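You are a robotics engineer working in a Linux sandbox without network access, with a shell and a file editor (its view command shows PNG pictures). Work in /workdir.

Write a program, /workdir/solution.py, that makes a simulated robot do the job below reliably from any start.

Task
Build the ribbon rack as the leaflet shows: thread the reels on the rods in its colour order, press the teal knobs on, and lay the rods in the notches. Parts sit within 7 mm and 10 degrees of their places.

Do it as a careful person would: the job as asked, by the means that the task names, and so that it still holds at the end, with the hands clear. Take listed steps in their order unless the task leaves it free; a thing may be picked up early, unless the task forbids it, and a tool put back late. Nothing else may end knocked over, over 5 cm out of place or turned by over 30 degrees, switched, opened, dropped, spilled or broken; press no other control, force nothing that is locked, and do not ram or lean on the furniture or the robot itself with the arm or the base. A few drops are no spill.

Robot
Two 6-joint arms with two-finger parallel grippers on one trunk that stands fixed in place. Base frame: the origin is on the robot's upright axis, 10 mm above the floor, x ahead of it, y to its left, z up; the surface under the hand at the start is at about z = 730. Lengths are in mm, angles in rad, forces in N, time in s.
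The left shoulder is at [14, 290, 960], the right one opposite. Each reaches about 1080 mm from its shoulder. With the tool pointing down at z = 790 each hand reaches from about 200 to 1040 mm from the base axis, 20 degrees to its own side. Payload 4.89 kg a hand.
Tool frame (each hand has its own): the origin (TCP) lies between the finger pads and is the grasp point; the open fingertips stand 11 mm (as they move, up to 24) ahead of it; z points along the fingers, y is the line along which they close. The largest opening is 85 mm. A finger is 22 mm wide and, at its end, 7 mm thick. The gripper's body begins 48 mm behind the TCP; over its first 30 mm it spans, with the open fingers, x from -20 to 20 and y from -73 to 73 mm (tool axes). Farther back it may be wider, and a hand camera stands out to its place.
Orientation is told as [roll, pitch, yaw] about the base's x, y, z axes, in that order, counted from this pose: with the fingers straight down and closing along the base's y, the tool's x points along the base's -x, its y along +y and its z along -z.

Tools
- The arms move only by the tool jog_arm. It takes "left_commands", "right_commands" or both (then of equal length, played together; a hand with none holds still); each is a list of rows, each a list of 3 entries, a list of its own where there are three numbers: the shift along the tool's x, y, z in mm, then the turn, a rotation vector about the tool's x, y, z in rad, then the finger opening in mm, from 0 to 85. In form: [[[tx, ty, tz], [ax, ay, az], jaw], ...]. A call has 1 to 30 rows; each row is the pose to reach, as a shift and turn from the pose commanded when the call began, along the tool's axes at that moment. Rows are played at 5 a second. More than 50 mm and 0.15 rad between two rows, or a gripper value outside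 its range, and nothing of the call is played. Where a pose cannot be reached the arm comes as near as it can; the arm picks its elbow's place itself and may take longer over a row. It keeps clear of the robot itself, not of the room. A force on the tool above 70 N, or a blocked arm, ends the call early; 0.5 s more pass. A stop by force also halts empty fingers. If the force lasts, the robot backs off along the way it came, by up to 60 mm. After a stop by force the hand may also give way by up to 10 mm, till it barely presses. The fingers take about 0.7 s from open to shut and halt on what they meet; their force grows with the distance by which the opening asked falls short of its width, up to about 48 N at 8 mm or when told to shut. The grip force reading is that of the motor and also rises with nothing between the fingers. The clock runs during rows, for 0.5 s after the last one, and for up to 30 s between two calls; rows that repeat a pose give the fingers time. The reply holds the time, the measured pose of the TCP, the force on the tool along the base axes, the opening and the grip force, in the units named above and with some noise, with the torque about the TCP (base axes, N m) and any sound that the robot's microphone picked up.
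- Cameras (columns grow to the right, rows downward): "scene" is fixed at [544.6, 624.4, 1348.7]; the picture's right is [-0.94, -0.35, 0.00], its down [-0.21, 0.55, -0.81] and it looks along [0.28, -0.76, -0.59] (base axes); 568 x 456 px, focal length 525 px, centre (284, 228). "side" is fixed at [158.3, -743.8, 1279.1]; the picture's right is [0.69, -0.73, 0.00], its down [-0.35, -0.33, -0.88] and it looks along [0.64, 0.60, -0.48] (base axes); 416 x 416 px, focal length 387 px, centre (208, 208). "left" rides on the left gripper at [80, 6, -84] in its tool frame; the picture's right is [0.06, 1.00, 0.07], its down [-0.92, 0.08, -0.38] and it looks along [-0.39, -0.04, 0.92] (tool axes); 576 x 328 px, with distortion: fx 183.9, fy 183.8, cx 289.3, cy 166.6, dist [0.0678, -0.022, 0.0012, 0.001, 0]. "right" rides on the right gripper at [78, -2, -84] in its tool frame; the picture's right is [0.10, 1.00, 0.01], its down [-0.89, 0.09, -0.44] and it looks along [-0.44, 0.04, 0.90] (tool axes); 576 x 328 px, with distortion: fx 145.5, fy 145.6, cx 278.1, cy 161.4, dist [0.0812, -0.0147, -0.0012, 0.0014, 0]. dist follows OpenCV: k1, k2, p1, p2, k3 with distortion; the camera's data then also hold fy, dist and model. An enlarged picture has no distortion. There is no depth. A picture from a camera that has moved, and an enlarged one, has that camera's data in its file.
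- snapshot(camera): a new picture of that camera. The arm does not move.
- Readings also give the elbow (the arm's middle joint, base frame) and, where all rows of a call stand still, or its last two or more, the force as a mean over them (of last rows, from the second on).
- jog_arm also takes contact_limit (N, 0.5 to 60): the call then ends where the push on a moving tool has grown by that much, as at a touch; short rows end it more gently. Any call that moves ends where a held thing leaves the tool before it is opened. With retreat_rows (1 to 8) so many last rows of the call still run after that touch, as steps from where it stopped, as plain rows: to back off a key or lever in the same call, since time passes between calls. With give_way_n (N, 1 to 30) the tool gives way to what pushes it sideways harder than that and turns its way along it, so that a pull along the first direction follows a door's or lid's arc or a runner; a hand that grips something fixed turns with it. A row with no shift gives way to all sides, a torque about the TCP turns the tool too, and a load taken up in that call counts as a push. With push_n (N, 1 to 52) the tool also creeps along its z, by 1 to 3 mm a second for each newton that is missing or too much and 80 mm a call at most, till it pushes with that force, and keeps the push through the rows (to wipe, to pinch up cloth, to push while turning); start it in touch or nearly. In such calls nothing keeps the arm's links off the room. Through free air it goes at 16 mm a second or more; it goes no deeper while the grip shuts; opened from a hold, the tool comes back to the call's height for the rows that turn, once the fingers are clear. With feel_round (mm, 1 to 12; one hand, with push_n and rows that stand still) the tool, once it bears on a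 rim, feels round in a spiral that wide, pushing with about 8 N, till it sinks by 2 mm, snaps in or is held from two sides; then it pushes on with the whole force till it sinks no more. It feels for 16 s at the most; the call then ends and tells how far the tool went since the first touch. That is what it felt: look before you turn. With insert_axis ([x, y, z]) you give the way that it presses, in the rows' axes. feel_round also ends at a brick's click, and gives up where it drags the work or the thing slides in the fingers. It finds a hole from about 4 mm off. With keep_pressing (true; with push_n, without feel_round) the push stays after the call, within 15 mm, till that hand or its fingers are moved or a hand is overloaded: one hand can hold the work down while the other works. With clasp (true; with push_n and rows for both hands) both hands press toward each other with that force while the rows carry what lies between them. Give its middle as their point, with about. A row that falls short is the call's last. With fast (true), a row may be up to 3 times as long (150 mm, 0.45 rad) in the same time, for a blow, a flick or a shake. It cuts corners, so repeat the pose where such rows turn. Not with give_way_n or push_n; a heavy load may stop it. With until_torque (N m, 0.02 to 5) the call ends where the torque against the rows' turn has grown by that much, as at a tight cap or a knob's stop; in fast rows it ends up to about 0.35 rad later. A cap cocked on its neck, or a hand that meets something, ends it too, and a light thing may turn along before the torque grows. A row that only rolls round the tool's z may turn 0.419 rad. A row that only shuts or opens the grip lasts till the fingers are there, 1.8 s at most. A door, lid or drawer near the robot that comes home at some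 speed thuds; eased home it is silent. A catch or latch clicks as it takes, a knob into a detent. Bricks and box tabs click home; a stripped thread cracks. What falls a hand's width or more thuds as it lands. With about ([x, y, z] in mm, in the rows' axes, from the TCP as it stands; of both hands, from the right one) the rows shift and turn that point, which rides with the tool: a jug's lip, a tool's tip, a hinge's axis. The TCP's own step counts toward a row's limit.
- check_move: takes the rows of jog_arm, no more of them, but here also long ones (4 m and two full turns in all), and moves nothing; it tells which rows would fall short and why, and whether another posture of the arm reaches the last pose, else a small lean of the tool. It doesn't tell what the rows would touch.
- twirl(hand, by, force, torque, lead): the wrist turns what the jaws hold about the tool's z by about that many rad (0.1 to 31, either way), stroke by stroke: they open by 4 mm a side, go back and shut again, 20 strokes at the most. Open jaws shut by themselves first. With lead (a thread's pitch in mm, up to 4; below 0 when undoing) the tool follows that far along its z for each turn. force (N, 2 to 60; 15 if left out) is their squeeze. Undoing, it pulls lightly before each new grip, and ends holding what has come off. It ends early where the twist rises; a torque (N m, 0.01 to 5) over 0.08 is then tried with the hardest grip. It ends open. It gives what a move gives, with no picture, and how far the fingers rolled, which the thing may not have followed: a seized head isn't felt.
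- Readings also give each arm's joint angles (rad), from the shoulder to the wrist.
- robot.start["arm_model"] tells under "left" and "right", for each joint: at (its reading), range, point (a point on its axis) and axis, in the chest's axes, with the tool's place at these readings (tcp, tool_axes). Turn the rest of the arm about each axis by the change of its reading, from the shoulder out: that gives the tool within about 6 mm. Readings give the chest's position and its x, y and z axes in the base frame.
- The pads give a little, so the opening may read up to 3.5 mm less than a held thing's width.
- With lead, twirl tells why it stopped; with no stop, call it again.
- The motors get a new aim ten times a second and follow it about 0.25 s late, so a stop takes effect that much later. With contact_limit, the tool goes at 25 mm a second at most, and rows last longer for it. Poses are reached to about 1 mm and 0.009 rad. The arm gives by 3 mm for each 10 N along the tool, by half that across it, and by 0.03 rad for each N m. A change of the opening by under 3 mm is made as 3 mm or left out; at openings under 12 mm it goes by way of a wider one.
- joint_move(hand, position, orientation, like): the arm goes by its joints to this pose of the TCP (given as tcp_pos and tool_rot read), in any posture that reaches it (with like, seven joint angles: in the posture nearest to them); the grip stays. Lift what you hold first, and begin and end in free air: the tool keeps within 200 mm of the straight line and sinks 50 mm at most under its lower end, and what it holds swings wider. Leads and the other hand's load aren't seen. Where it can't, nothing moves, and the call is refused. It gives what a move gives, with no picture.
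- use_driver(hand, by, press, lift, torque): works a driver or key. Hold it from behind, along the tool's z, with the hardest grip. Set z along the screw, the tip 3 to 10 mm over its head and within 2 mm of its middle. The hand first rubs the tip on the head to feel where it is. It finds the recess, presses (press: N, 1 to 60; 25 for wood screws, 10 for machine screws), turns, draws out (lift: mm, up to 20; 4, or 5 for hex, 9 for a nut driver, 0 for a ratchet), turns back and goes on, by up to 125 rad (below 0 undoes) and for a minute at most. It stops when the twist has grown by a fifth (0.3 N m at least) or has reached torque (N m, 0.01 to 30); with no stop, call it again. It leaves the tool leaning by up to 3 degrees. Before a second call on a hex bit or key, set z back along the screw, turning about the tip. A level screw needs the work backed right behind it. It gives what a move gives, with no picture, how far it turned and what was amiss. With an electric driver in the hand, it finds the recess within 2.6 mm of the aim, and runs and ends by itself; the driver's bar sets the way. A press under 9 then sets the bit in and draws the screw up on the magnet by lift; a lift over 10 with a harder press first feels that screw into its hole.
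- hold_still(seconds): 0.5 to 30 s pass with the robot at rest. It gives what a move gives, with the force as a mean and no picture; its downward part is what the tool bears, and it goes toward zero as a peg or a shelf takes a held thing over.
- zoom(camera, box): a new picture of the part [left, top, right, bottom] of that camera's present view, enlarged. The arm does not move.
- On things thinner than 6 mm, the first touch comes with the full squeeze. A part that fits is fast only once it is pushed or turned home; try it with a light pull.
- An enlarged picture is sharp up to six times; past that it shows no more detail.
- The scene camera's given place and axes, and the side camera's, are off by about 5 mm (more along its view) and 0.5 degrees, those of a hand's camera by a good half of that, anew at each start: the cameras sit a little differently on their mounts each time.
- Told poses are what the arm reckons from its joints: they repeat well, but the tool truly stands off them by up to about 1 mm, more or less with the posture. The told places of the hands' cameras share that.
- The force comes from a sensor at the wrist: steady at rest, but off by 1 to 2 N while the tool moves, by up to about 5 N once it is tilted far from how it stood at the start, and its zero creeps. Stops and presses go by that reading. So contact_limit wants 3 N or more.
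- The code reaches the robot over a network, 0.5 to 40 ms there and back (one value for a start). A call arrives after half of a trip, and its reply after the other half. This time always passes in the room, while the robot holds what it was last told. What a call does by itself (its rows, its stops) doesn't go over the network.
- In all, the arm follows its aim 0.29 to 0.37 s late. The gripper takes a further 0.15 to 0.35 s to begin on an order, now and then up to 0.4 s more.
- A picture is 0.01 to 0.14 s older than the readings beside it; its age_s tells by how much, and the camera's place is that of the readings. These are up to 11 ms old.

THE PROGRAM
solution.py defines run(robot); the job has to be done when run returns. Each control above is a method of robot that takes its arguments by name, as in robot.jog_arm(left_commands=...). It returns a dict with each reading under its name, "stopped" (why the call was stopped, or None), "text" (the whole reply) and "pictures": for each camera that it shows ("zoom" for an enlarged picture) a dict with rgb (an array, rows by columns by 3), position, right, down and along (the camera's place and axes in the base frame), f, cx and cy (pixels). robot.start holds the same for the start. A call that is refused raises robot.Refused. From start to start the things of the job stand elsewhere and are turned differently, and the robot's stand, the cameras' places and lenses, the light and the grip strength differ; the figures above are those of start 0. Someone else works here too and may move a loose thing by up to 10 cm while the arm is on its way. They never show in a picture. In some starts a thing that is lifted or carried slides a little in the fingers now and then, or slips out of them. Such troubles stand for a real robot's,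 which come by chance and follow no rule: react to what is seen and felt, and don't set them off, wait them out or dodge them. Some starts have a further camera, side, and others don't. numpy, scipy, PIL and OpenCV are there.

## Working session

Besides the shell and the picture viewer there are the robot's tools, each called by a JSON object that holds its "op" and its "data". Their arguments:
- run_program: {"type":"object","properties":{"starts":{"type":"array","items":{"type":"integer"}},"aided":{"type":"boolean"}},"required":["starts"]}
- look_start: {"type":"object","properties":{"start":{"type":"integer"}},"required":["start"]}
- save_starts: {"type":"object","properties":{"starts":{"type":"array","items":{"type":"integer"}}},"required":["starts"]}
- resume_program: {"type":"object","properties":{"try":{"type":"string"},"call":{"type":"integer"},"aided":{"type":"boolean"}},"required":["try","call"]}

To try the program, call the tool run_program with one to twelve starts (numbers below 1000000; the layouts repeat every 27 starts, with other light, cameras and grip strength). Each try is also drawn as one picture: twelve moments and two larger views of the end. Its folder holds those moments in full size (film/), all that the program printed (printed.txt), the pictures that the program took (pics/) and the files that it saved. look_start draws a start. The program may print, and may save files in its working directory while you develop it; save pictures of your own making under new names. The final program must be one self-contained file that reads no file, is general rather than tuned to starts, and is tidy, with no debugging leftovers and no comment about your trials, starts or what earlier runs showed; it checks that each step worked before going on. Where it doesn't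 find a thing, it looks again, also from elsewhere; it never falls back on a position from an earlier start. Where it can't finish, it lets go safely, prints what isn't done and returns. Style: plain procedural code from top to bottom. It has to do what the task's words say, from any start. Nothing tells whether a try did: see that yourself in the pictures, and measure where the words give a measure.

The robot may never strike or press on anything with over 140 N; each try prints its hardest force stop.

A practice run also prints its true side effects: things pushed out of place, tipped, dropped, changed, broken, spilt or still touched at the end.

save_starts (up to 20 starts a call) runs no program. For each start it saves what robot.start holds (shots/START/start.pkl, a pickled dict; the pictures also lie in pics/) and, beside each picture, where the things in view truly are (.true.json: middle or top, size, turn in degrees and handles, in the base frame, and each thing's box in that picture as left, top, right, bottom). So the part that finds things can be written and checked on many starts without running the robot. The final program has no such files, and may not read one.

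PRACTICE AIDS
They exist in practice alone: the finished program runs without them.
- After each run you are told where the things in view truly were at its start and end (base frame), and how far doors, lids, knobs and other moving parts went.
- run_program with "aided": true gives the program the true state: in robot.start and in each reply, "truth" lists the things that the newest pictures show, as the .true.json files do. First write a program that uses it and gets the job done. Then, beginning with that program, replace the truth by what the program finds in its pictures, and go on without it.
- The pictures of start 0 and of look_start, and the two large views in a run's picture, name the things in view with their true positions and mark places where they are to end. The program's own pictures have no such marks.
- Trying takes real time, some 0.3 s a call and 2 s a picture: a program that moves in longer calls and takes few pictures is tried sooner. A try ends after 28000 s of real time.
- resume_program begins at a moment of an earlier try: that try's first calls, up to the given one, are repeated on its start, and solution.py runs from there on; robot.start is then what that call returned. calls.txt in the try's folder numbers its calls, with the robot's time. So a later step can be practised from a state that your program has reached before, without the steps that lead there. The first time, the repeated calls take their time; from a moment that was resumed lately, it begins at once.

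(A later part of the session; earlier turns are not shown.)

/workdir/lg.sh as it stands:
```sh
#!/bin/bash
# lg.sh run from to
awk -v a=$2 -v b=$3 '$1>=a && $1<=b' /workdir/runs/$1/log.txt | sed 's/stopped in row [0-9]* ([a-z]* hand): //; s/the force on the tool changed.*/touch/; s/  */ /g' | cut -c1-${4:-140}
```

```bash
cd /workdir; t=$(grep -m1 "pop" runs/019_start15/log.txt | awk '{print int($1)}'); ./lg.sh 019_start15 $((t-24)) $((t+3)) 110; echo; grep -B3 -m2 "missed" runs/019_start22/log.txt | cut -c1-100;  grep -h "width" runs/019_*/log.txt | awk '$4>16{print $5}' | sort -n | awk '{a[NR]=$1} END{print a[1],a[5],a[6],a[7],a[10],a[20],a[int(NR/2)],a[NR]}'
```

```text
 638.3 laid [-0.13 0.45 -0.41] [-0.5, 0.6, -0.2]
 641.4 place ribbon rod 0.69 [-1.07 -0.32 0. ]
 641.4 core 0.63 [-0.02 -0.02 0.04]
 641.4 STEP lay_rod ('twine',) 0 call 446
 641.4 take twine rod right 3.11 [575.99 -0.77 740.21] 0.0 -65.0
 651.5 place twine rod 0.95 [-0. 1.36 0. ]
 651.5 core 0.39 [ 0.33 -0.19 -0.03]
 655.3 place twine rod 0.95 [-0.05 0.05 0.01]
 655.3 core 0.62 [0.35 0.12 0.03]
 658.5 width 38.5 39.23 17.6 [ 0.06 -0.04 0.45]
 659.7 ! heard: pop, thud, thud, thud, thud

 284.8   place purple ribbon reel 0.91 [ 0.34 -0.14 -0.08]
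 288.8   place purple ribbon reel 0.92 [ 0.15  0.08 -0.1 ]
 296.4   width 46.4 47.96 4.0 [0.52 0.18 0.16]
 297.8 TROUBLE the fingers missed the purple ribbon reel
--
 321.5   place purple ribbon reel 0.91 [ 0.13  0.06 -0.08]
 325.4   place purple ribbon reel 0.92 [ 0.4  -0.29 -0.11]
 333.0   width 46.4 47.96 3.9 [-0.02  0.37  0.62]
 334.3 TROUBLE the fingers missed the purple ribbon reel
3.9 4.6 6.1 11.5 14.3 17.3 20.2 29.0
```

```bash
cd /workdir; cat > solution.py <<'E'
import numpy as np,re,cv2
def run(robot):
    h='right'; r=robot.start; p0=np.array(r[h+'_tcp_pos'])
    from scipy.spatial.transform import Rotation
    A=Rotation.from_euler('xyz',r[h+'_tool_rot']).as_matrix()@np.diag([-1.,1,-1]); ims=[]
    for k in range(16):
        r=robot.jog_arm(right_commands=[[(A.T@[0,0,0.6*(k>0)]).tolist(),[0,0,0],0]])
        print(round(r[h+'_tcp_pos'][2]-p0[2],1),r[h+'_width'],r[h+'_wrist_force'],*re.findall('heard.*',r['text']),end=' | ')
        ims.append(robot.zoom(camera=h,box=[200,70,360,230])['pictures']['zoom']['rgb'][:,:,::-1])
        if 'heard' in r['text']: break
    cv2.imwrite('seq.png',np.hstack([cv2.resize(i,(280,280)) for i in ims[:1]+ims[-3:]]))
E
```

```text
(no output)
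```

{"op": "resume_program", "data": {"try": "013_start15", "call": 836, "aided": true}}

```text
start 15: the program ran to its end; ended at 897 s after 32 calls; force stops 0; side effects: rr twine green is still touched; rr twine blue is still touched; picture: runs/020_start15/film.png
truly, at the start (base frame, mm): ribbon rack base middle [759.0, -74.0, 749.0], turned -174.0 degrees; rack side middle [809.0, 218.0, 800.0], turned 92.0 degrees; reel rod middle [636.0, 439.0, 750.0], turned -168.0 degrees; pink twine reel middle [803.0, 91.0, 755.0], turned 66.0 degrees; yellow twine reel middle [630.0, -260.0, 757.0], turned -89.0 degrees; green twine reel middle [565.0, 324.0, 757.0], turned -92.0 degrees; blue twine reel middle [831.0, -196.0, 757.0], turned -68.0 degrees; purple twine reel middle [850.0, 252.0, 757.0], turned -119.0 degrees; red twine reel middle [770.0, -264.0, 757.0], turned -67.0 degrees; rack side middle [855.0, -312.0, 800.0], turned -82.0 degrees; reel rod middle [674.0, -403.0, 821.0], turned -31.0 degrees; blue ribbon reel middle [710.0, 332.0, 757.0], turned -90.0 degrees; red ribbon reel middle [613.0, -389.0, 757.0], turned 107.0 degrees; yellow ribbon reel middle [784.0, -460.0, 754.0], turned 90.0 degrees; purple ribbon reel middle [541.0, 204.0, 757.0], turned -162.0 degrees; pink ribbon reel middle [591.0, -198.0, 749.0], turned 127.0 degrees
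truly, at the end (base frame, mm): ribbon rack base middle [759.0, -74.0, 749.0], turned -174.0 degrees; rack side middle [696.0, -80.0, 795.0], turned -83.0 degrees; reel rod middle [577.0, -38.0, 818.0], turned 44.0 degrees; pink twine reel middle [577.0, -38.0, 781.0], turned 97.0 degrees; yellow twine reel middle [578.0, -39.0, 798.0], turned -58.0 degrees; green twine reel middle [577.0, -38.0, 820.0], turned -122.0 degrees; blue twine reel middle [577.0, -38.0, 837.0], turned 9.0 degrees; purple twine reel middle [577.0, -39.0, 855.0], turned -149.0 degrees; red twine reel middle [577.0, -39.0, 872.0], turned -6.0 degrees; rack side middle [822.0, -66.0, 795.0], turned -84.0 degrees; reel rod middle [771.0, -107.0, 831.0], turned -84.0 degrees; blue ribbon reel middle [808.0, -103.0, 830.0], turned -84.0 degrees; red ribbon reel middle [790.0, -105.0, 830.0], turned 96.0 degrees; yellow ribbon reel middle [769.0, -107.0, 830.0], turned 96.0 degrees; purple ribbon reel middle [752.0, -109.0, 830.0], turned 96.0 degrees; pink ribbon reel middle [734.0, -111.0, 830.0], turned 96.0 degrees
0.4 38.7 [1.2, -0.4, 0.9] | 0.4 38.7 [1.4, -0.6, 0.8] | 1.7 38.7 [1.0, -0.5, 0.3] | 2.7 38.7 [0.9, -0.6, 0.1] | 2.6 38.7 [1.1, -0.6, -0.1] | 3.5 38.7 [0.9, -0.3, -0.2] | 3.4 38.7 [1.0, -0.6, -0.1] | 4.4 38.7 [1.1, -0.4, -0.3] | 5.4 38.7 [1.3, -0.4, -0.5] | 5.4 38.7 [1.0, -0.3, -0.6] | 6.1 38.7 [1.0, -0.4, -0.5] | 7.0 38.7 [1.2, -0.3, -0.9] | 6.9 38.7 [1.2, -0.4, -0.8] | 7.8 38.7 [1.0, -0.6, -0.8] | 8.7 38.7 [1.0, -0.6, -0.8] | 8.7 38.7 [1.0, -0.7, -0.8] |
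```

```bash
cd /workdir && cat > x2.py <<'E'
import numpy as np,re
def run(robot):
    h='right'; r=robot.start; p0=np.array(r[h+'_tcp_pos']); S={'r':r}; rng=np.random.default_rng(1)
    from scipy.spatial.transform import Rotation
    ax=lambda r:Rotation.from_euler('xyz',r[h+'_tool_rot']).as_matrix()@np.diag([-1.,1,-1]); A0=ax(r)
    def go(p,jaw,n=1):
        A=ax(S['r']); d=p0+p-S['r'][h+'_tcp_pos'] if p is not None else np.zeros(3)
        w=Rotation.from_matrix(A.T@A0).as_rotvec()*(p is not None)
        S['r']=r=robot.jog_arm(right_commands=[[(A.T@d*(k+1)/n).tolist(),(w*(k+1)/n).tolist(),jaw] for k in range(n)])
        if 'heard' in r['text']: print('BURST',p,round(r[h+'_tcp_pos'][2]-p0[2]),r[h+'_width'],re.findall('heard.*',r['text']))
        return 'heard' in r['text']
    for k,(z,jaw,n) in enumerate(TRIALS):
        c=np.array([*rng.normal(0,.7,2)*(k>0),z]); up=np.array([0,0,1.])
        print(n,end=' ')
        if k or z: go(c,56,2)
        if go(None,jaw) or go(c+9*up,jaw,n) or go(c,jaw,4) or go(None,56): return
E
(cat x2.py; echo "TRIALS=[(0,35.2,12)]*15+[(0,35.2,1),(0,0,1)]*12") > solution.py
```

```text
(no output)
```

{"op": "resume_program", "data": {"try": "013_start15", "call": 836, "aided": true}}

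```text
start 15: the program ran to its end; ended at 1161 s after 194 calls; force stops 0; side effects: the hand isn't clear of rr twine blue; picture: runs/021_start15/film.png
truly, at the start (base frame, mm): ribbon rack base middle [759.0, -74.0, 749.0], turned -174.0 degrees; rack side middle [809.0, 218.0, 800.0], turned 92.0 degrees; reel rod middle [636.0, 439.0, 750.0], turned -168.0 degrees; pink twine reel middle [803.0, 91.0, 755.0], turned 66.0 degrees; yellow twine reel middle [630.0, -260.0, 757.0], turned -89.0 degrees; green twine reel middle [565.0, 324.0, 757.0], turned -92.0 degrees; blue twine reel middle [831.0, -196.0, 757.0], turned -68.0 degrees; purple twine reel middle [850.0, 252.0, 757.0], turned -119.0 degrees; red twine reel middle [770.0, -264.0, 757.0], turned -67.0 degrees; rack side middle [855.0, -312.0, 800.0], turned -82.0 degrees; reel rod middle [674.0, -403.0, 821.0], turned -31.0 degrees; blue ribbon reel middle [710.0, 332.0, 757.0], turned -90.0 degrees; red ribbon reel middle [613.0, -389.0, 757.0], turned 107.0 degrees; yellow ribbon reel middle [784.0, -460.0, 754.0], turned 90.0 degrees; purple ribbon reel middle [541.0, 204.0, 757.0], turned -162.0 degrees; pink ribbon reel middle [591.0, -198.0, 749.0], turned 127.0 degrees
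truly, at the end (base frame, mm): ribbon rack base middle [759.0, -74.0, 749.0], turned -174.0 degrees; rack side middle [696.0, -80.0, 795.0], turned -83.0 degrees; reel rod middle [577.0, -48.0, 813.0], turned 58.0 degrees; pink twine reel middle [577.0, -49.0, 776.0], turned 108.0 degrees; yellow twine reel middle [577.0, -49.0, 794.0], turned -47.0 degrees; green twine reel middle [576.0, -48.0, 811.0], turned -126.0 degrees; blue twine reel middle [576.0, -49.0, 829.0], turned 9.0 degrees; purple twine reel middle [577.0, -49.0, 846.0], turned -150.0 degrees; red twine reel middle [577.0, -49.0, 864.0], turned -11.0 degrees; rack side middle [822.0, -66.0, 795.0], turned -84.0 degrees; reel rod middle [771.0, -107.0, 831.0], turned -84.0 degrees; blue ribbon reel middle [808.0, -103.0, 830.0], turned -84.0 degrees; red ribbon reel middle [790.0, -105.0, 830.0], turned 96.0 degrees; yellow ribbon reel middle [769.0, -107.0, 830.0], turned 96.0 degrees; purple ribbon reel middle [752.0, -109.0, 830.0], turned 96.0 degrees; pink ribbon reel middle [734.0, -111.0, 830.0], turned 96.0 degrees
12 12 12 12 12 12 12 12 12 12 12 12 12 12 12 1 1 1 1 1 1 1 1 1 1 1 1 1 1 1 1 1 1 1 1 1 1 1 1
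```

```bash
cd /workdir; (sed 's/        if k or z: go(c,56,2)/        if k>8:\n            go(c+92*up,56,5); go(None,0); robot.jog_arm(right_commands=[[[0,0,0],[0,0,0],0]]*10,push_n=20,insert_axis=(-A0[2]).tolist()); S["r"]=robot.hold_still(seconds=.5); print("p%.0f"%(S["r"][h+"_tcp_pos"][2]-p0[2]),end=" "); go(c+95*up,0,3); go(None,56); go(c,56,6)\n        if k or z: go(c,56,2); S["r"]=robot.hold_still(seconds=20)/' x2.py; echo "TRIALS=[(0,0,12)]+[(0,0,1)]*16") > solution.py
```

```text
(no output)
```

{"op": "resume_program", "data": {"try": "013_start15", "call": 836, "aided": true}}

```text
start 15: the program ran to its end; ended at 1421 s after 156 calls; force stops 0; side effects: the hand isn't clear of rr twine blue; picture: runs/022_start15/film.png
truly, at the start (base frame, mm): ribbon rack base middle [759.0, -74.0, 749.0], turned -174.0 degrees; rack side middle [809.0, 218.0, 800.0], turned 92.0 degrees; reel rod middle [636.0, 439.0, 750.0], turned -168.0 degrees; pink twine reel middle [803.0, 91.0, 755.0], turned 66.0 degrees; yellow twine reel middle [630.0, -260.0, 757.0], turned -89.0 degrees; green twine reel middle [565.0, 324.0, 757.0], turned -92.0 degrees; blue twine reel middle [831.0, -196.0, 757.0], turned -68.0 degrees; purple twine reel middle [850.0, 252.0, 757.0], turned -119.0 degrees; red twine reel middle [770.0, -264.0, 757.0], turned -67.0 degrees; rack side middle [855.0, -312.0, 800.0], turned -82.0 degrees; reel rod middle [674.0, -403.0, 821.0], turned -31.0 degrees; blue ribbon reel middle [710.0, 332.0, 757.0], turned -90.0 degrees; red ribbon reel middle [613.0, -389.0, 757.0], turned 107.0 degrees; yellow ribbon reel middle [784.0, -460.0, 754.0], turned 90.0 degrees; purple ribbon reel middle [541.0, 204.0,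 757.0], turned -162.0 degrees; pink ribbon reel middle [591.0, -198.0, 749.0], turned 127.0 degrees
truly, at the end (base frame, mm): ribbon rack base middle [759.0, -74.0, 749.0], turned -174.0 degrees; rack side middle [696.0, -80.0, 795.0], turned -83.0 degrees; reel rod middle [575.0, -42.0, 813.0], turned 49.0 degrees; pink twine reel middle [576.0, -43.0, 776.0], turned 101.0 degrees; yellow twine reel middle [576.0, -42.0, 794.0], turned -55.0 degrees; green twine reel middle [576.0, -42.0, 811.0], turned -124.0 degrees; blue twine reel middle [576.0, -42.0, 829.0], turned 8.0 degrees; purple twine reel middle [576.0, -43.0, 846.0], turned -148.0 degrees; red twine reel middle [575.0, -43.0, 864.0], turned -1.0 degrees; rack side middle [822.0, -66.0, 795.0], turned -84.0 degrees; reel rod middle [771.0, -107.0, 831.0], turned -84.0 degrees; blue ribbon reel middle [808.0, -103.0, 830.0], turned -84.0 degrees; red ribbon reel middle [790.0, -105.0, 830.0], turned 96.0 degrees; yellow ribbon reel middle [769.0, -107.0, 830.0], turned 96.0 degrees; purple ribbon reel middle [752.0, -109.0, 830.0], turned 96.0 degrees; pink ribbon reel middle [734.0, -111.0, 830.0], turned 96.0 degrees
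12 1 1 1 1 1 1 1 1 1 p91 1 p92 1 p92 1 p91 1 p92 1 p91 1 p91 1 p91
```

```bash
cd /workdir && (sed 's/c=np.array(\[\*rng.normal(0,.7,2)\*(k>0),z\])/c=A0[:,1]*(k%2)*(1.5+k\/10)/' x2.py; echo "TRIALS=[(0,0,12)]+[(0,0,1)]*30") > solution.py; grep -c "take " runs/01[39]_start15/log.txt; grep -h -B3 "slipped out" runs/019_start{8,24,25}/log.txt | grep -v "stop\|TROUBLE" | cut -c1-60 | paste -sd' '
```

```text
runs/013_start15/log.txt:21
runs/019_start15/log.txt:20
 135.7   place first side 0.79 [ 0.27  0.   -0.07]  138.8   width 7.5 7.81 66.1 [-0.09  0.48  0.35] --  299.8   place yellow ribbon reel 0.92 [-0.03  0.24 -0.12]  303.1   width 48.0 48.84 18.2 [-0.92  0.54 -0.01] --  486.7   width 36.9 38.07 17.7 [ 0.2  -0.04  0.22]  491.9   ! heard: thud --  597.2   width 49.6 50.11 26.0 [ 0.39 -0.03 -0.71]  600.6   ! heard: thud
```

{"op": "resume_program", "data": {"try": "013_start15", "call": 836, "aided": true}}

```text
start 15: the program ran to its end; ended at 1090 s after 154 calls; force stops 0; side effects: the hand isn't clear of rr twine blue; picture: runs/023_start15/film.png
truly, at the start (base frame, mm): ribbon rack base middle [759.0, -74.0, 749.0], turned -174.0 degrees; rack side middle [809.0, 218.0, 800.0], turned 92.0 degrees; reel rod middle [636.0, 439.0, 750.0], turned -168.0 degrees; pink twine reel middle [803.0, 91.0, 755.0], turned 66.0 degrees; yellow twine reel middle [630.0, -260.0, 757.0], turned -89.0 degrees; green twine reel middle [565.0, 324.0, 757.0], turned -92.0 degrees; blue twine reel middle [831.0, -196.0, 757.0], turned -68.0 degrees; purple twine reel middle [850.0, 252.0, 757.0], turned -119.0 degrees; red twine reel middle [770.0, -264.0, 757.0], turned -67.0 degrees; rack side middle [855.0, -312.0, 800.0], turned -82.0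 degrees; reel rod middle [674.0, -403.0, 821.0], turned -31.0 degrees; blue ribbon reel middle [710.0, 332.0, 757.0], turned -90.0 degrees; red ribbon reel middle [613.0, -389.0, 757.0], turned 107.0 degrees; yellow ribbon reel middle [784.0, -460.0, 754.0], turned 90.0 degrees; purple ribbon reel middle [541.0, 204.0, 757.0], turned -162.0 degrees; pink ribbon reel middle [591.0, -198.0, 749.0], turned 127.0 degrees
truly, at the end (base frame, mm): ribbon rack base middle [759.0, -74.0, 749.0], turned -174.0 degrees; rack side middle [696.0, -80.0, 795.0], turned -83.0 degrees; reel rod middle [576.0, -49.0, 813.0], turned 51.0 degrees; pink twine reel middle [576.0, -49.0, 776.0], turned 97.0 degrees; yellow twine reel middle [577.0, -49.0, 794.0], turned -58.0 degrees; green twine reel middle [577.0, -49.0, 811.0], turned -127.0 degrees; blue twine reel middle [577.0, -49.0, 829.0], turned 9.0 degrees; purple twine reel middle [577.0, -49.0, 846.0], turned -143.0 degrees; red twine reel middle [576.0, -49.0, 864.0], turned -2.0 degrees; rack side middle [822.0, -66.0, 795.0], turned -84.0 degrees; reel rod middle [771.0, -107.0, 831.0], turned -84.0 degrees; blue ribbon reel middle [808.0, -103.0, 830.0], turned -84.0 degrees; red ribbon reel middle [790.0, -105.0, 830.0], turned 96.0 degrees; yellow ribbon reel middle [769.0, -107.0, 830.0], turned 96.0 degrees; purple ribbon reel middle [752.0, -109.0, 830.0], turned 96.0 degrees; pink ribbon reel middle [734.0, -111.0, 830.0], turned 96.0 degrees
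12 1 1 1 1 1 1 1 1 1 1 1 1 1 1 1 1 1 1 1 1 1 1 1 1 1 1 1 1 1 1
```

```bash
cd /workdir && cat build.sh && wc -l src/*.py && ls
```

```text
#!/bin/bash
# usage: build.sh [main file] ; FINAL=1 strips debug lines
cd /workdir
main=${1:-src/z_main.py}
if [ -n "$FINAL" ]; then cat src/[a-y]_*.py $main | grep -v '# dbg' > solution.py
else cat src/[a-y]_*.py dbg.py $main > solution.py; fi
python -m py_compile solution.py && wc -l solution.py
   66 src/a_head.py
  109 src/b_geom.py
  245 src/c_see.py
  151 src/d_find.py
  100 src/e_arm.py
   80 src/f_move.py
  191 src/g_survey.py
  181 src/h_plan.py
  302 src/i_hand.py
  166 src/j_steps.py
   51 src/z_main.py
 1642 total
__pycache__
build.sh
dbg.py
dev.py
e1.py
e2.py
e3.py
ed.py
fix0.pkl
lg.sh
lib0.py
lib1.py
lk.py
m_survey.py
mont.py
o.py
pf.py
pics
runs
shots
solution.py
src
st.py
start0
t1.py
t10.py
t11.py
t12.py
t2.py
t20.py
t21.py
t22.py
t23.py
t24.py
t25.py
t26.py
t27.py
t28.py
t3.py
t4.py
t5.py
t6.py
t7.py
t8.py
t9.py
tr.py
v
x1.py
x2.py
```

```bash
cd /workdir && cat src/a_head.py src/b_geom.py src/f_move.py
```

```text
"""Build the ribbon rack: sides into the base, reels onto the rods, knobs on, rods into the notches."""
import itertools

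import cv2
import numpy as np
from scipy import ndimage
from scipy.optimize import least_squares, linear_sum_assignment
from scipy.spatial import cKDTree
from scipy.spatial.transform import Rotation

HANDS = ("left", "right")
OTHER = {"left": "right", "right": "left"}
OUTWARD = {"left": 1, "right": -1}
X, Y, Z = np.eye(3)
FINGERS_DOWN = np.diag([-1.0, 1.0, -1.0])


def rectangle(x0, x1, y0, y1, z):
    return [(x0, y0, z), (x1, y0, z), (x1, y1, z), (x0, y1, z)]


def reel_shape(radius):
    return {"drums": [(radius, -8.8, 8.8)], "pitch": 3, "finish": "any",
            "circles": [(r, z) for r in (5.9, 9.45, radius - 3.05, radius) for z in (-8.8, 8.8)],
            "spots": [((radius / 2 + 3.2) * np.cos(k), (radius / 2 + 3.2) * np.sin(k), 8.8) for k in range(25)]}


# The kit's proportions in mm. Its actual size is measured as one factor, job["scale"].
SIDE_OUTLINE = [(-70, 0), (-70, 50.3), (-64, 56.3), (-47, 56.3), (-44, 53.3), (-44, 32.8), (-28, 32.8), (-28, 53.3),
                (-25, 56.3), (-8, 56.3), (13, 91.3), (25, 91.3), (28, 88.3), (28, 67.8), (44, 67.8), (44, 88.3),
                (47, 91.3), (64, 91.3), (70, 85.3), (70, 0), (40, 0), (40, -14), (-40, -14), (-40, 0)]
SHAPES = {
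    "ribbon": reel_shape(25),
    "twine": reel_shape(20),
    "rod": {"drums": [(16, 0, 12), (7.1, 12, 25.3), (12, 25.3, 28.3), (4.9, 28.3, 147.5)], "pitch": 2.5,
            "circles": [(15.7, 0.5), (15.7, 12), (12, 25.3), (12, 28.3), (3.2, 150)],
            "finish": "wood", "spots": [(0, 0, z) for z in range(5, 145, 10)]},
    "knob": {"drums": [(12, 0, 3), (7.5, 3, 16), (16, 16.3, 27.7)], "pitch": 2,
             "circles": [(5.2, 0), (12, 0), (12, 3), (15.7, 16.3), (15.7, 27.7)],
             "finish": "teal", "spots": rectangle(-7, 7, -7, 7, 22)},
    "side": {"plates": [(SIDE_OUTLINE, 4)], "pitch": 4,
             "loops": [[(x, y, z) for y, z in SIDE_OUTLINE] for x in (-4, 4)] + [[(-4, y, z), (4, y, z)] for y, z in SIDE_OUTLINE],
             "finish": "any", "spots": [(0, 0, 45)]},
    "base": {"blocks": [((-85, -75, -18), (85, 75, 0))], "pitch": 4,
             "loops": [rectangle(-85, 85, -75, 75, 0), rectangle(-40, 40, -75, -57.6, 0),
                       rectangle(60.6, 69.4, -40.5, 40.5, 0), rectangle(-69.4, -60.6, -40.5, 40.5, 0)],
             "finish": "pink", "spots": [(x, y, 0) for x in range(-35, 36, 10) for y in (-71, -61)]},
    "board": {"blocks": [((-121, -204, -8), (121, 123, 0)), ((-40, 66, 0), (40, 94, 10.5))], "drums": [(23, 0, 7.5)],
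              "circles": [(17.5, 7.5), (23, 7.5)], "loops": [rectangle(-121, 121, -204, 123, 0)], "pitch": 5,
              "finish": "wood", "spots": rectangle(-100, 100, -180, 100, 0) + rectangle(-50, 50, -100, 30, 0)},
    "leaflet": {"blocks": [((-200, -10, -150), (200, 292, 0))], "pitch": 4,
                "loops": [rectangle(-200, 200, 0, 289, 0), rectangle(71.3, 183, 10.8, 108.8, 0),
                          rectangle(90.5, 163.7, 67.6, 99, 0), rectangle(90.5, 163.7, 23.5, 49, 0)],
                "finish": "print", "spots": rectangle(80, 175, 55, 62, 0)},
}
COLLAR, REEL, KNOB_SEAT, ROD_TIP = 28.2, 18.0, 138.5, 150.0
SLOTS = [(-65, 0, 0), (65, 0, 0)]
NOTCHES = {"ribbon": (-83.3, 36, 75.1), "twine": (-83.3, -36, 40.1)}
LEAFLET_ROWS = {"ribbon": (71.6, 95), "twine": (27.5, 45)}
WALL_DISTANCE, ROBOT_HALF_WIDTH = 680, 560
WHOLE_TABLE = np.array([(370, 1150), (-680, 680)])
CARD = {"ribbon": (225, 225, 220), "twine": (215, 179, 134)}
COLOURS = {"red": (224, 81, 92), "pink": (230, 163, 187), "yellow": (230, 207, 84),
           "green": (127, 200, 162), "blue": (114, 167, 216), "purple": (170, 139, 210)}
Trouble = RuntimeError
job = {}


# ---------------------------------------------------------------- frames and shapes

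def unit(v):
    return v / np.maximum(np.linalg.norm(v, axis=-1, keepdims=True), 1e-9)


def length(v):
    return np.linalg.norm(v, axis=-1)


def turn(vector):
    return cv2.Rodrigues(np.asarray(vector, float))[0]


def turn_vector(axes):
    return Rotation.from_matrix(axes).as_rotvec()


def frame(place=(0, 0, 0), axes=np.eye(3)):
    pose = np.eye(4)
    pose[:3, :3], pose[:3, 3] = axes, place
    return pose


def inverse(pose):
    return frame(-pose[:3, :3].T @ pose[:3, 3], pose[:3, :3].T)


def carry(pose, points):
    return np.asarray(points, float) @ pose[:3, :3].T + pose[:3, 3]


def shifted(pose, by):
    return frame(pose[:3, 3] + by, pose[:3, :3])


def swing(start, end):
    """The smallest rotation that takes one direction to another."""
    axis = np.cross(start, end)
    if length(axis) < 1e-6:
        return np.eye(3) if start @ end > 0 else turn(np.pi * unit(np.cross(start, [0.6, 0.8, 0.1])))
    return turn(unit(axis) * np.arctan2(length(axis), start @ end))


def heading(angle):
    return np.stack([np.cos(angle), np.sin(angle), np.zeros_like(angle)], axis=-1)


def corner_distance(*overs):
    """Signed distance to a solid, from the overshoots along its independent directions."""
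    overs = np.stack(overs, axis=-1)
    return length(np.maximum(overs, 0)) + np.minimum(overs.max(-1), 0)


def outline_distance(outline, points):
    start = np.asarray(outline, float)
    run = np.roll(start, -1, axis=0) - start
    u, v = points[..., :1] - start[:, 0], points[..., 1:] - start[:, 1]
    along = np.clip((u * run[:, 0] + v * run[:, 1]) / (run ** 2).sum(1), 0, 1)
    near = np.sqrt(((u - along * run[:, 0]) ** 2 + (v - along * run[:, 1]) ** 2).min(-1))
    crossed = ((v < 0) != (v < run[:, 1])) & ((u * run[:, 1] < v * run[:, 0]) == (run[:, 1] > 0))
    return np.where(crossed.sum(-1) % 2, -near, near)


def solid_distance(shape, points):
    """Signed distance of points, given in the shape's own frame, from its surface."""
    x, y, z = np.moveaxis(points, -1, 0)
    gaps = [np.full(x.shape, np.inf)]
    for radius, low, high in shape.get("drums", []) + shape.get("bulk", []):
        gaps.append(corner_distance(np.hypot(x, y) - radius, np.maximum(low - z, z - high)))
    for low, high in shape.get("blocks", ()):
        gaps.append(corner_distance(*np.moveaxis(np.maximum(low - points, points - high), -1, 0)))
    for outline, half in shape.get("plates", ()):
        gaps.append(corner_distance(outline_distance(outline, points[..., 1:]), np.abs(x) - half))
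    if "balls" in shape:
        gaps.append((length(points[..., None, :] - shape["balls"][:, :3]) - shape["balls"][:, 3]).min(-1))
    return np.min(gaps, axis=0)


def shape_edges(shape, pitch, eye=Z):
    """Points along a shape's edges and along its round flanks as the eye sees them, and their directions."""
    points, ways, lines = [np.empty((0, 3))], [np.empty((0, 3))], []
    for radius, z in shape.get("circles", ()):
        angles = np.linspace(0, 2 * np.pi, max(16, int(6.3 * radius / pitch)), endpoint=False)
        points.append(radius * heading(angles) + z * Z)
        ways.append(heading(angles + np.pi / 2))
    for loop in shape.get("loops", ()):
        lines += zip(np.array(loop, float), np.roll(loop, -1, axis=0))
    for radius, low, high in shape.get("drums", ()):
        angles = np.arange(4) * np.pi / 2
        if length(eye[:2]) > radius:
            angles = np.arctan2(eye[1], eye[0]) + np.arccos(radius / length(eye[:2])) * np.array([-1, 1])
        lines += [(radius * heading(a) + low * Z, radius * heading(a) + high * Z) for a in angles]
    for start, end in lines:
        count = int(length(end - start) / pitch)
        points.append(start + np.outer((np.arange(count) + 0.5) / max(count, 1), end - start))
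        ways.append(np.tile(unit(end - start), (count, 1)))
    return np.vstack(points), np.vstack(ways)


def hidden_by(shape, points, eye):
    """Which points the shape hides from the eye, all in the shape's frame. A plate's face isn't seen at a glancing angle."""
    if "plates" in shape and abs(eye[0]) < 0.15 * length(eye):
        eye = eye * [0, 1, 1]
    steps = np.array([0.7, 1.5, 2.5, 4, 6, 8, 10, 12, 14, 17, 20, 24, 28, 33, 39, 46, 54, 63, 74, 90])
    sight = points[:, None] + unit(eye - points)[:, None] * steps[:, None]
    return (solid_distance(shape, sight) < -0.1).any(1)


# ---------------------------------------------------------------- moving and looking

def play(paths, **options):
    """Take the hands through lists of poses. Gives the reason if that was cut short."""
    count = max(len(path) for path in paths.values())
    for first in range(0, count, 30):
        rows = {}
        for hand, path in paths.items():
            steps = [inverse(tool(hand)) @ path[min(k, len(path) - 1)] for k in range(first, min(first + 30, count))]
            rows[hand + "_commands"] = [[step[:3, 3].tolist(), turn_vector(step[:3, :3]).tolist(), float(job["opening"][hand])]
                                        for step in steps]
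        job["reading"] = job["robot"].jog_arm(**rows, **options)
        job["snapped"] |= "snap" in job["reading"]["text"]
        heard(job["reading"])  # dbg
        if job["reading"]["stopped"]:
            note("  stop", job["reading"]["stopped"][:90])  # dbg
            return job["reading"]["stopped"]
    return None


def straight(start, end, step=45.0):
    shift, twist = end[:3, 3] - start[:3, 3], turn_vector(end[:3, :3] @ start[:3, :3].T)
    count = int(max(length(shift) / step, length(twist) / 0.14)) + 1
    return [frame(start[:3, 3] + k * shift, turn(k * twist) @ start[:3, :3]) for k in np.arange(1, count + 1) / count]


def sweep(hand, start, end):
    """A straight way on which the wrist stays within its range, passing near upright if the tool's lean changes much."""
    rolls = roll_of(hand, start), roll_of(hand, end)
    count = len(straight(start, end))
    while True:
        path = [pose_with_roll(hand, (1 - k) * start[:3, 3] + k * end[:3, 3], unit((1 - k) * start[:3, 2] + k * end[:3, 2]),
                               (1 - k) * rolls[0] + k * rolls[1]) for k in np.arange(count + 1) / count]
        if count > 120 or all(len(straight(a, b)) == 1 for a, b in zip(path, path[1:])):
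            return [pose for a, b in zip(path, path[1:]) for pose in straight(a, b)]
        count += 2


def set_opening(hand, opening):
    job["opening"][hand] = opening
    play({hand: [tool(hand)]})
    return job["reading"][hand + "_width"]


def enlarge(hand, low, high):
    """An enlarged picture between two directions, given as tangents from the camera's axis."""
    lens = job["lens"][hand]
    size = np.array(lens["rgb"].shape[1::-1])
    corners = np.array([low, high], float)
    spread = np.minimum((corners ** 2).sum(1, keepdims=True), 2.5)
    corners = corners * (1 + lens["dist"][0] * spread + lens["dist"][1] * spread ** 2) * lens["f"] + [lens["cx"], lens["cy"]]
    first = np.clip(corners[0], 0, size - 40)
    box = np.concatenate([first, np.clip(corners[1], first + 40, size)])
    return job["robot"].zoom(camera=hand, box=box.round().astype(int).tolist())["pictures"]["zoom"]


def without_fingers(view):
    camera = inverse(camera_of(view)) @ tool(view["hand"])
    valid = view["valid"].astype(np.uint8)
    for *centre, radius in finger_balls(job["reading"][view["hand"] + "_width"]):
        local = carry(camera, centre)
        if local[2] > 25:
            u, v = local[:2] / local[2] * view["f"] + view["centre"]
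            cv2.circle(valid, (int(u), int(v)), int(1.15 * radius / local[2] * view["f"]), 0, -1)
    return dict(view, valid=valid > 0)


def look(hand, point, radius):
    local = carry(inverse(tool(hand) @ job["mount"][hand]), point)
    depth = max(local[2], 30)
    half = radius / depth * np.sqrt(1 + (local[:2] / depth) ** 2)
    return make_view(hand, enlarge(hand, local[:2] / depth - half, local[:2] / depth + half))


def look_wide(hand):
    return without_fingers(stitch(hand, [enlarge(hand, (left, top), (right, bottom))
                                         for left, right in ((-1.05, 0.02), (-0.02, 1.05))
                                         for top, bottom in ((-0.9, -0.28), (-0.32, 0.3))]))
```

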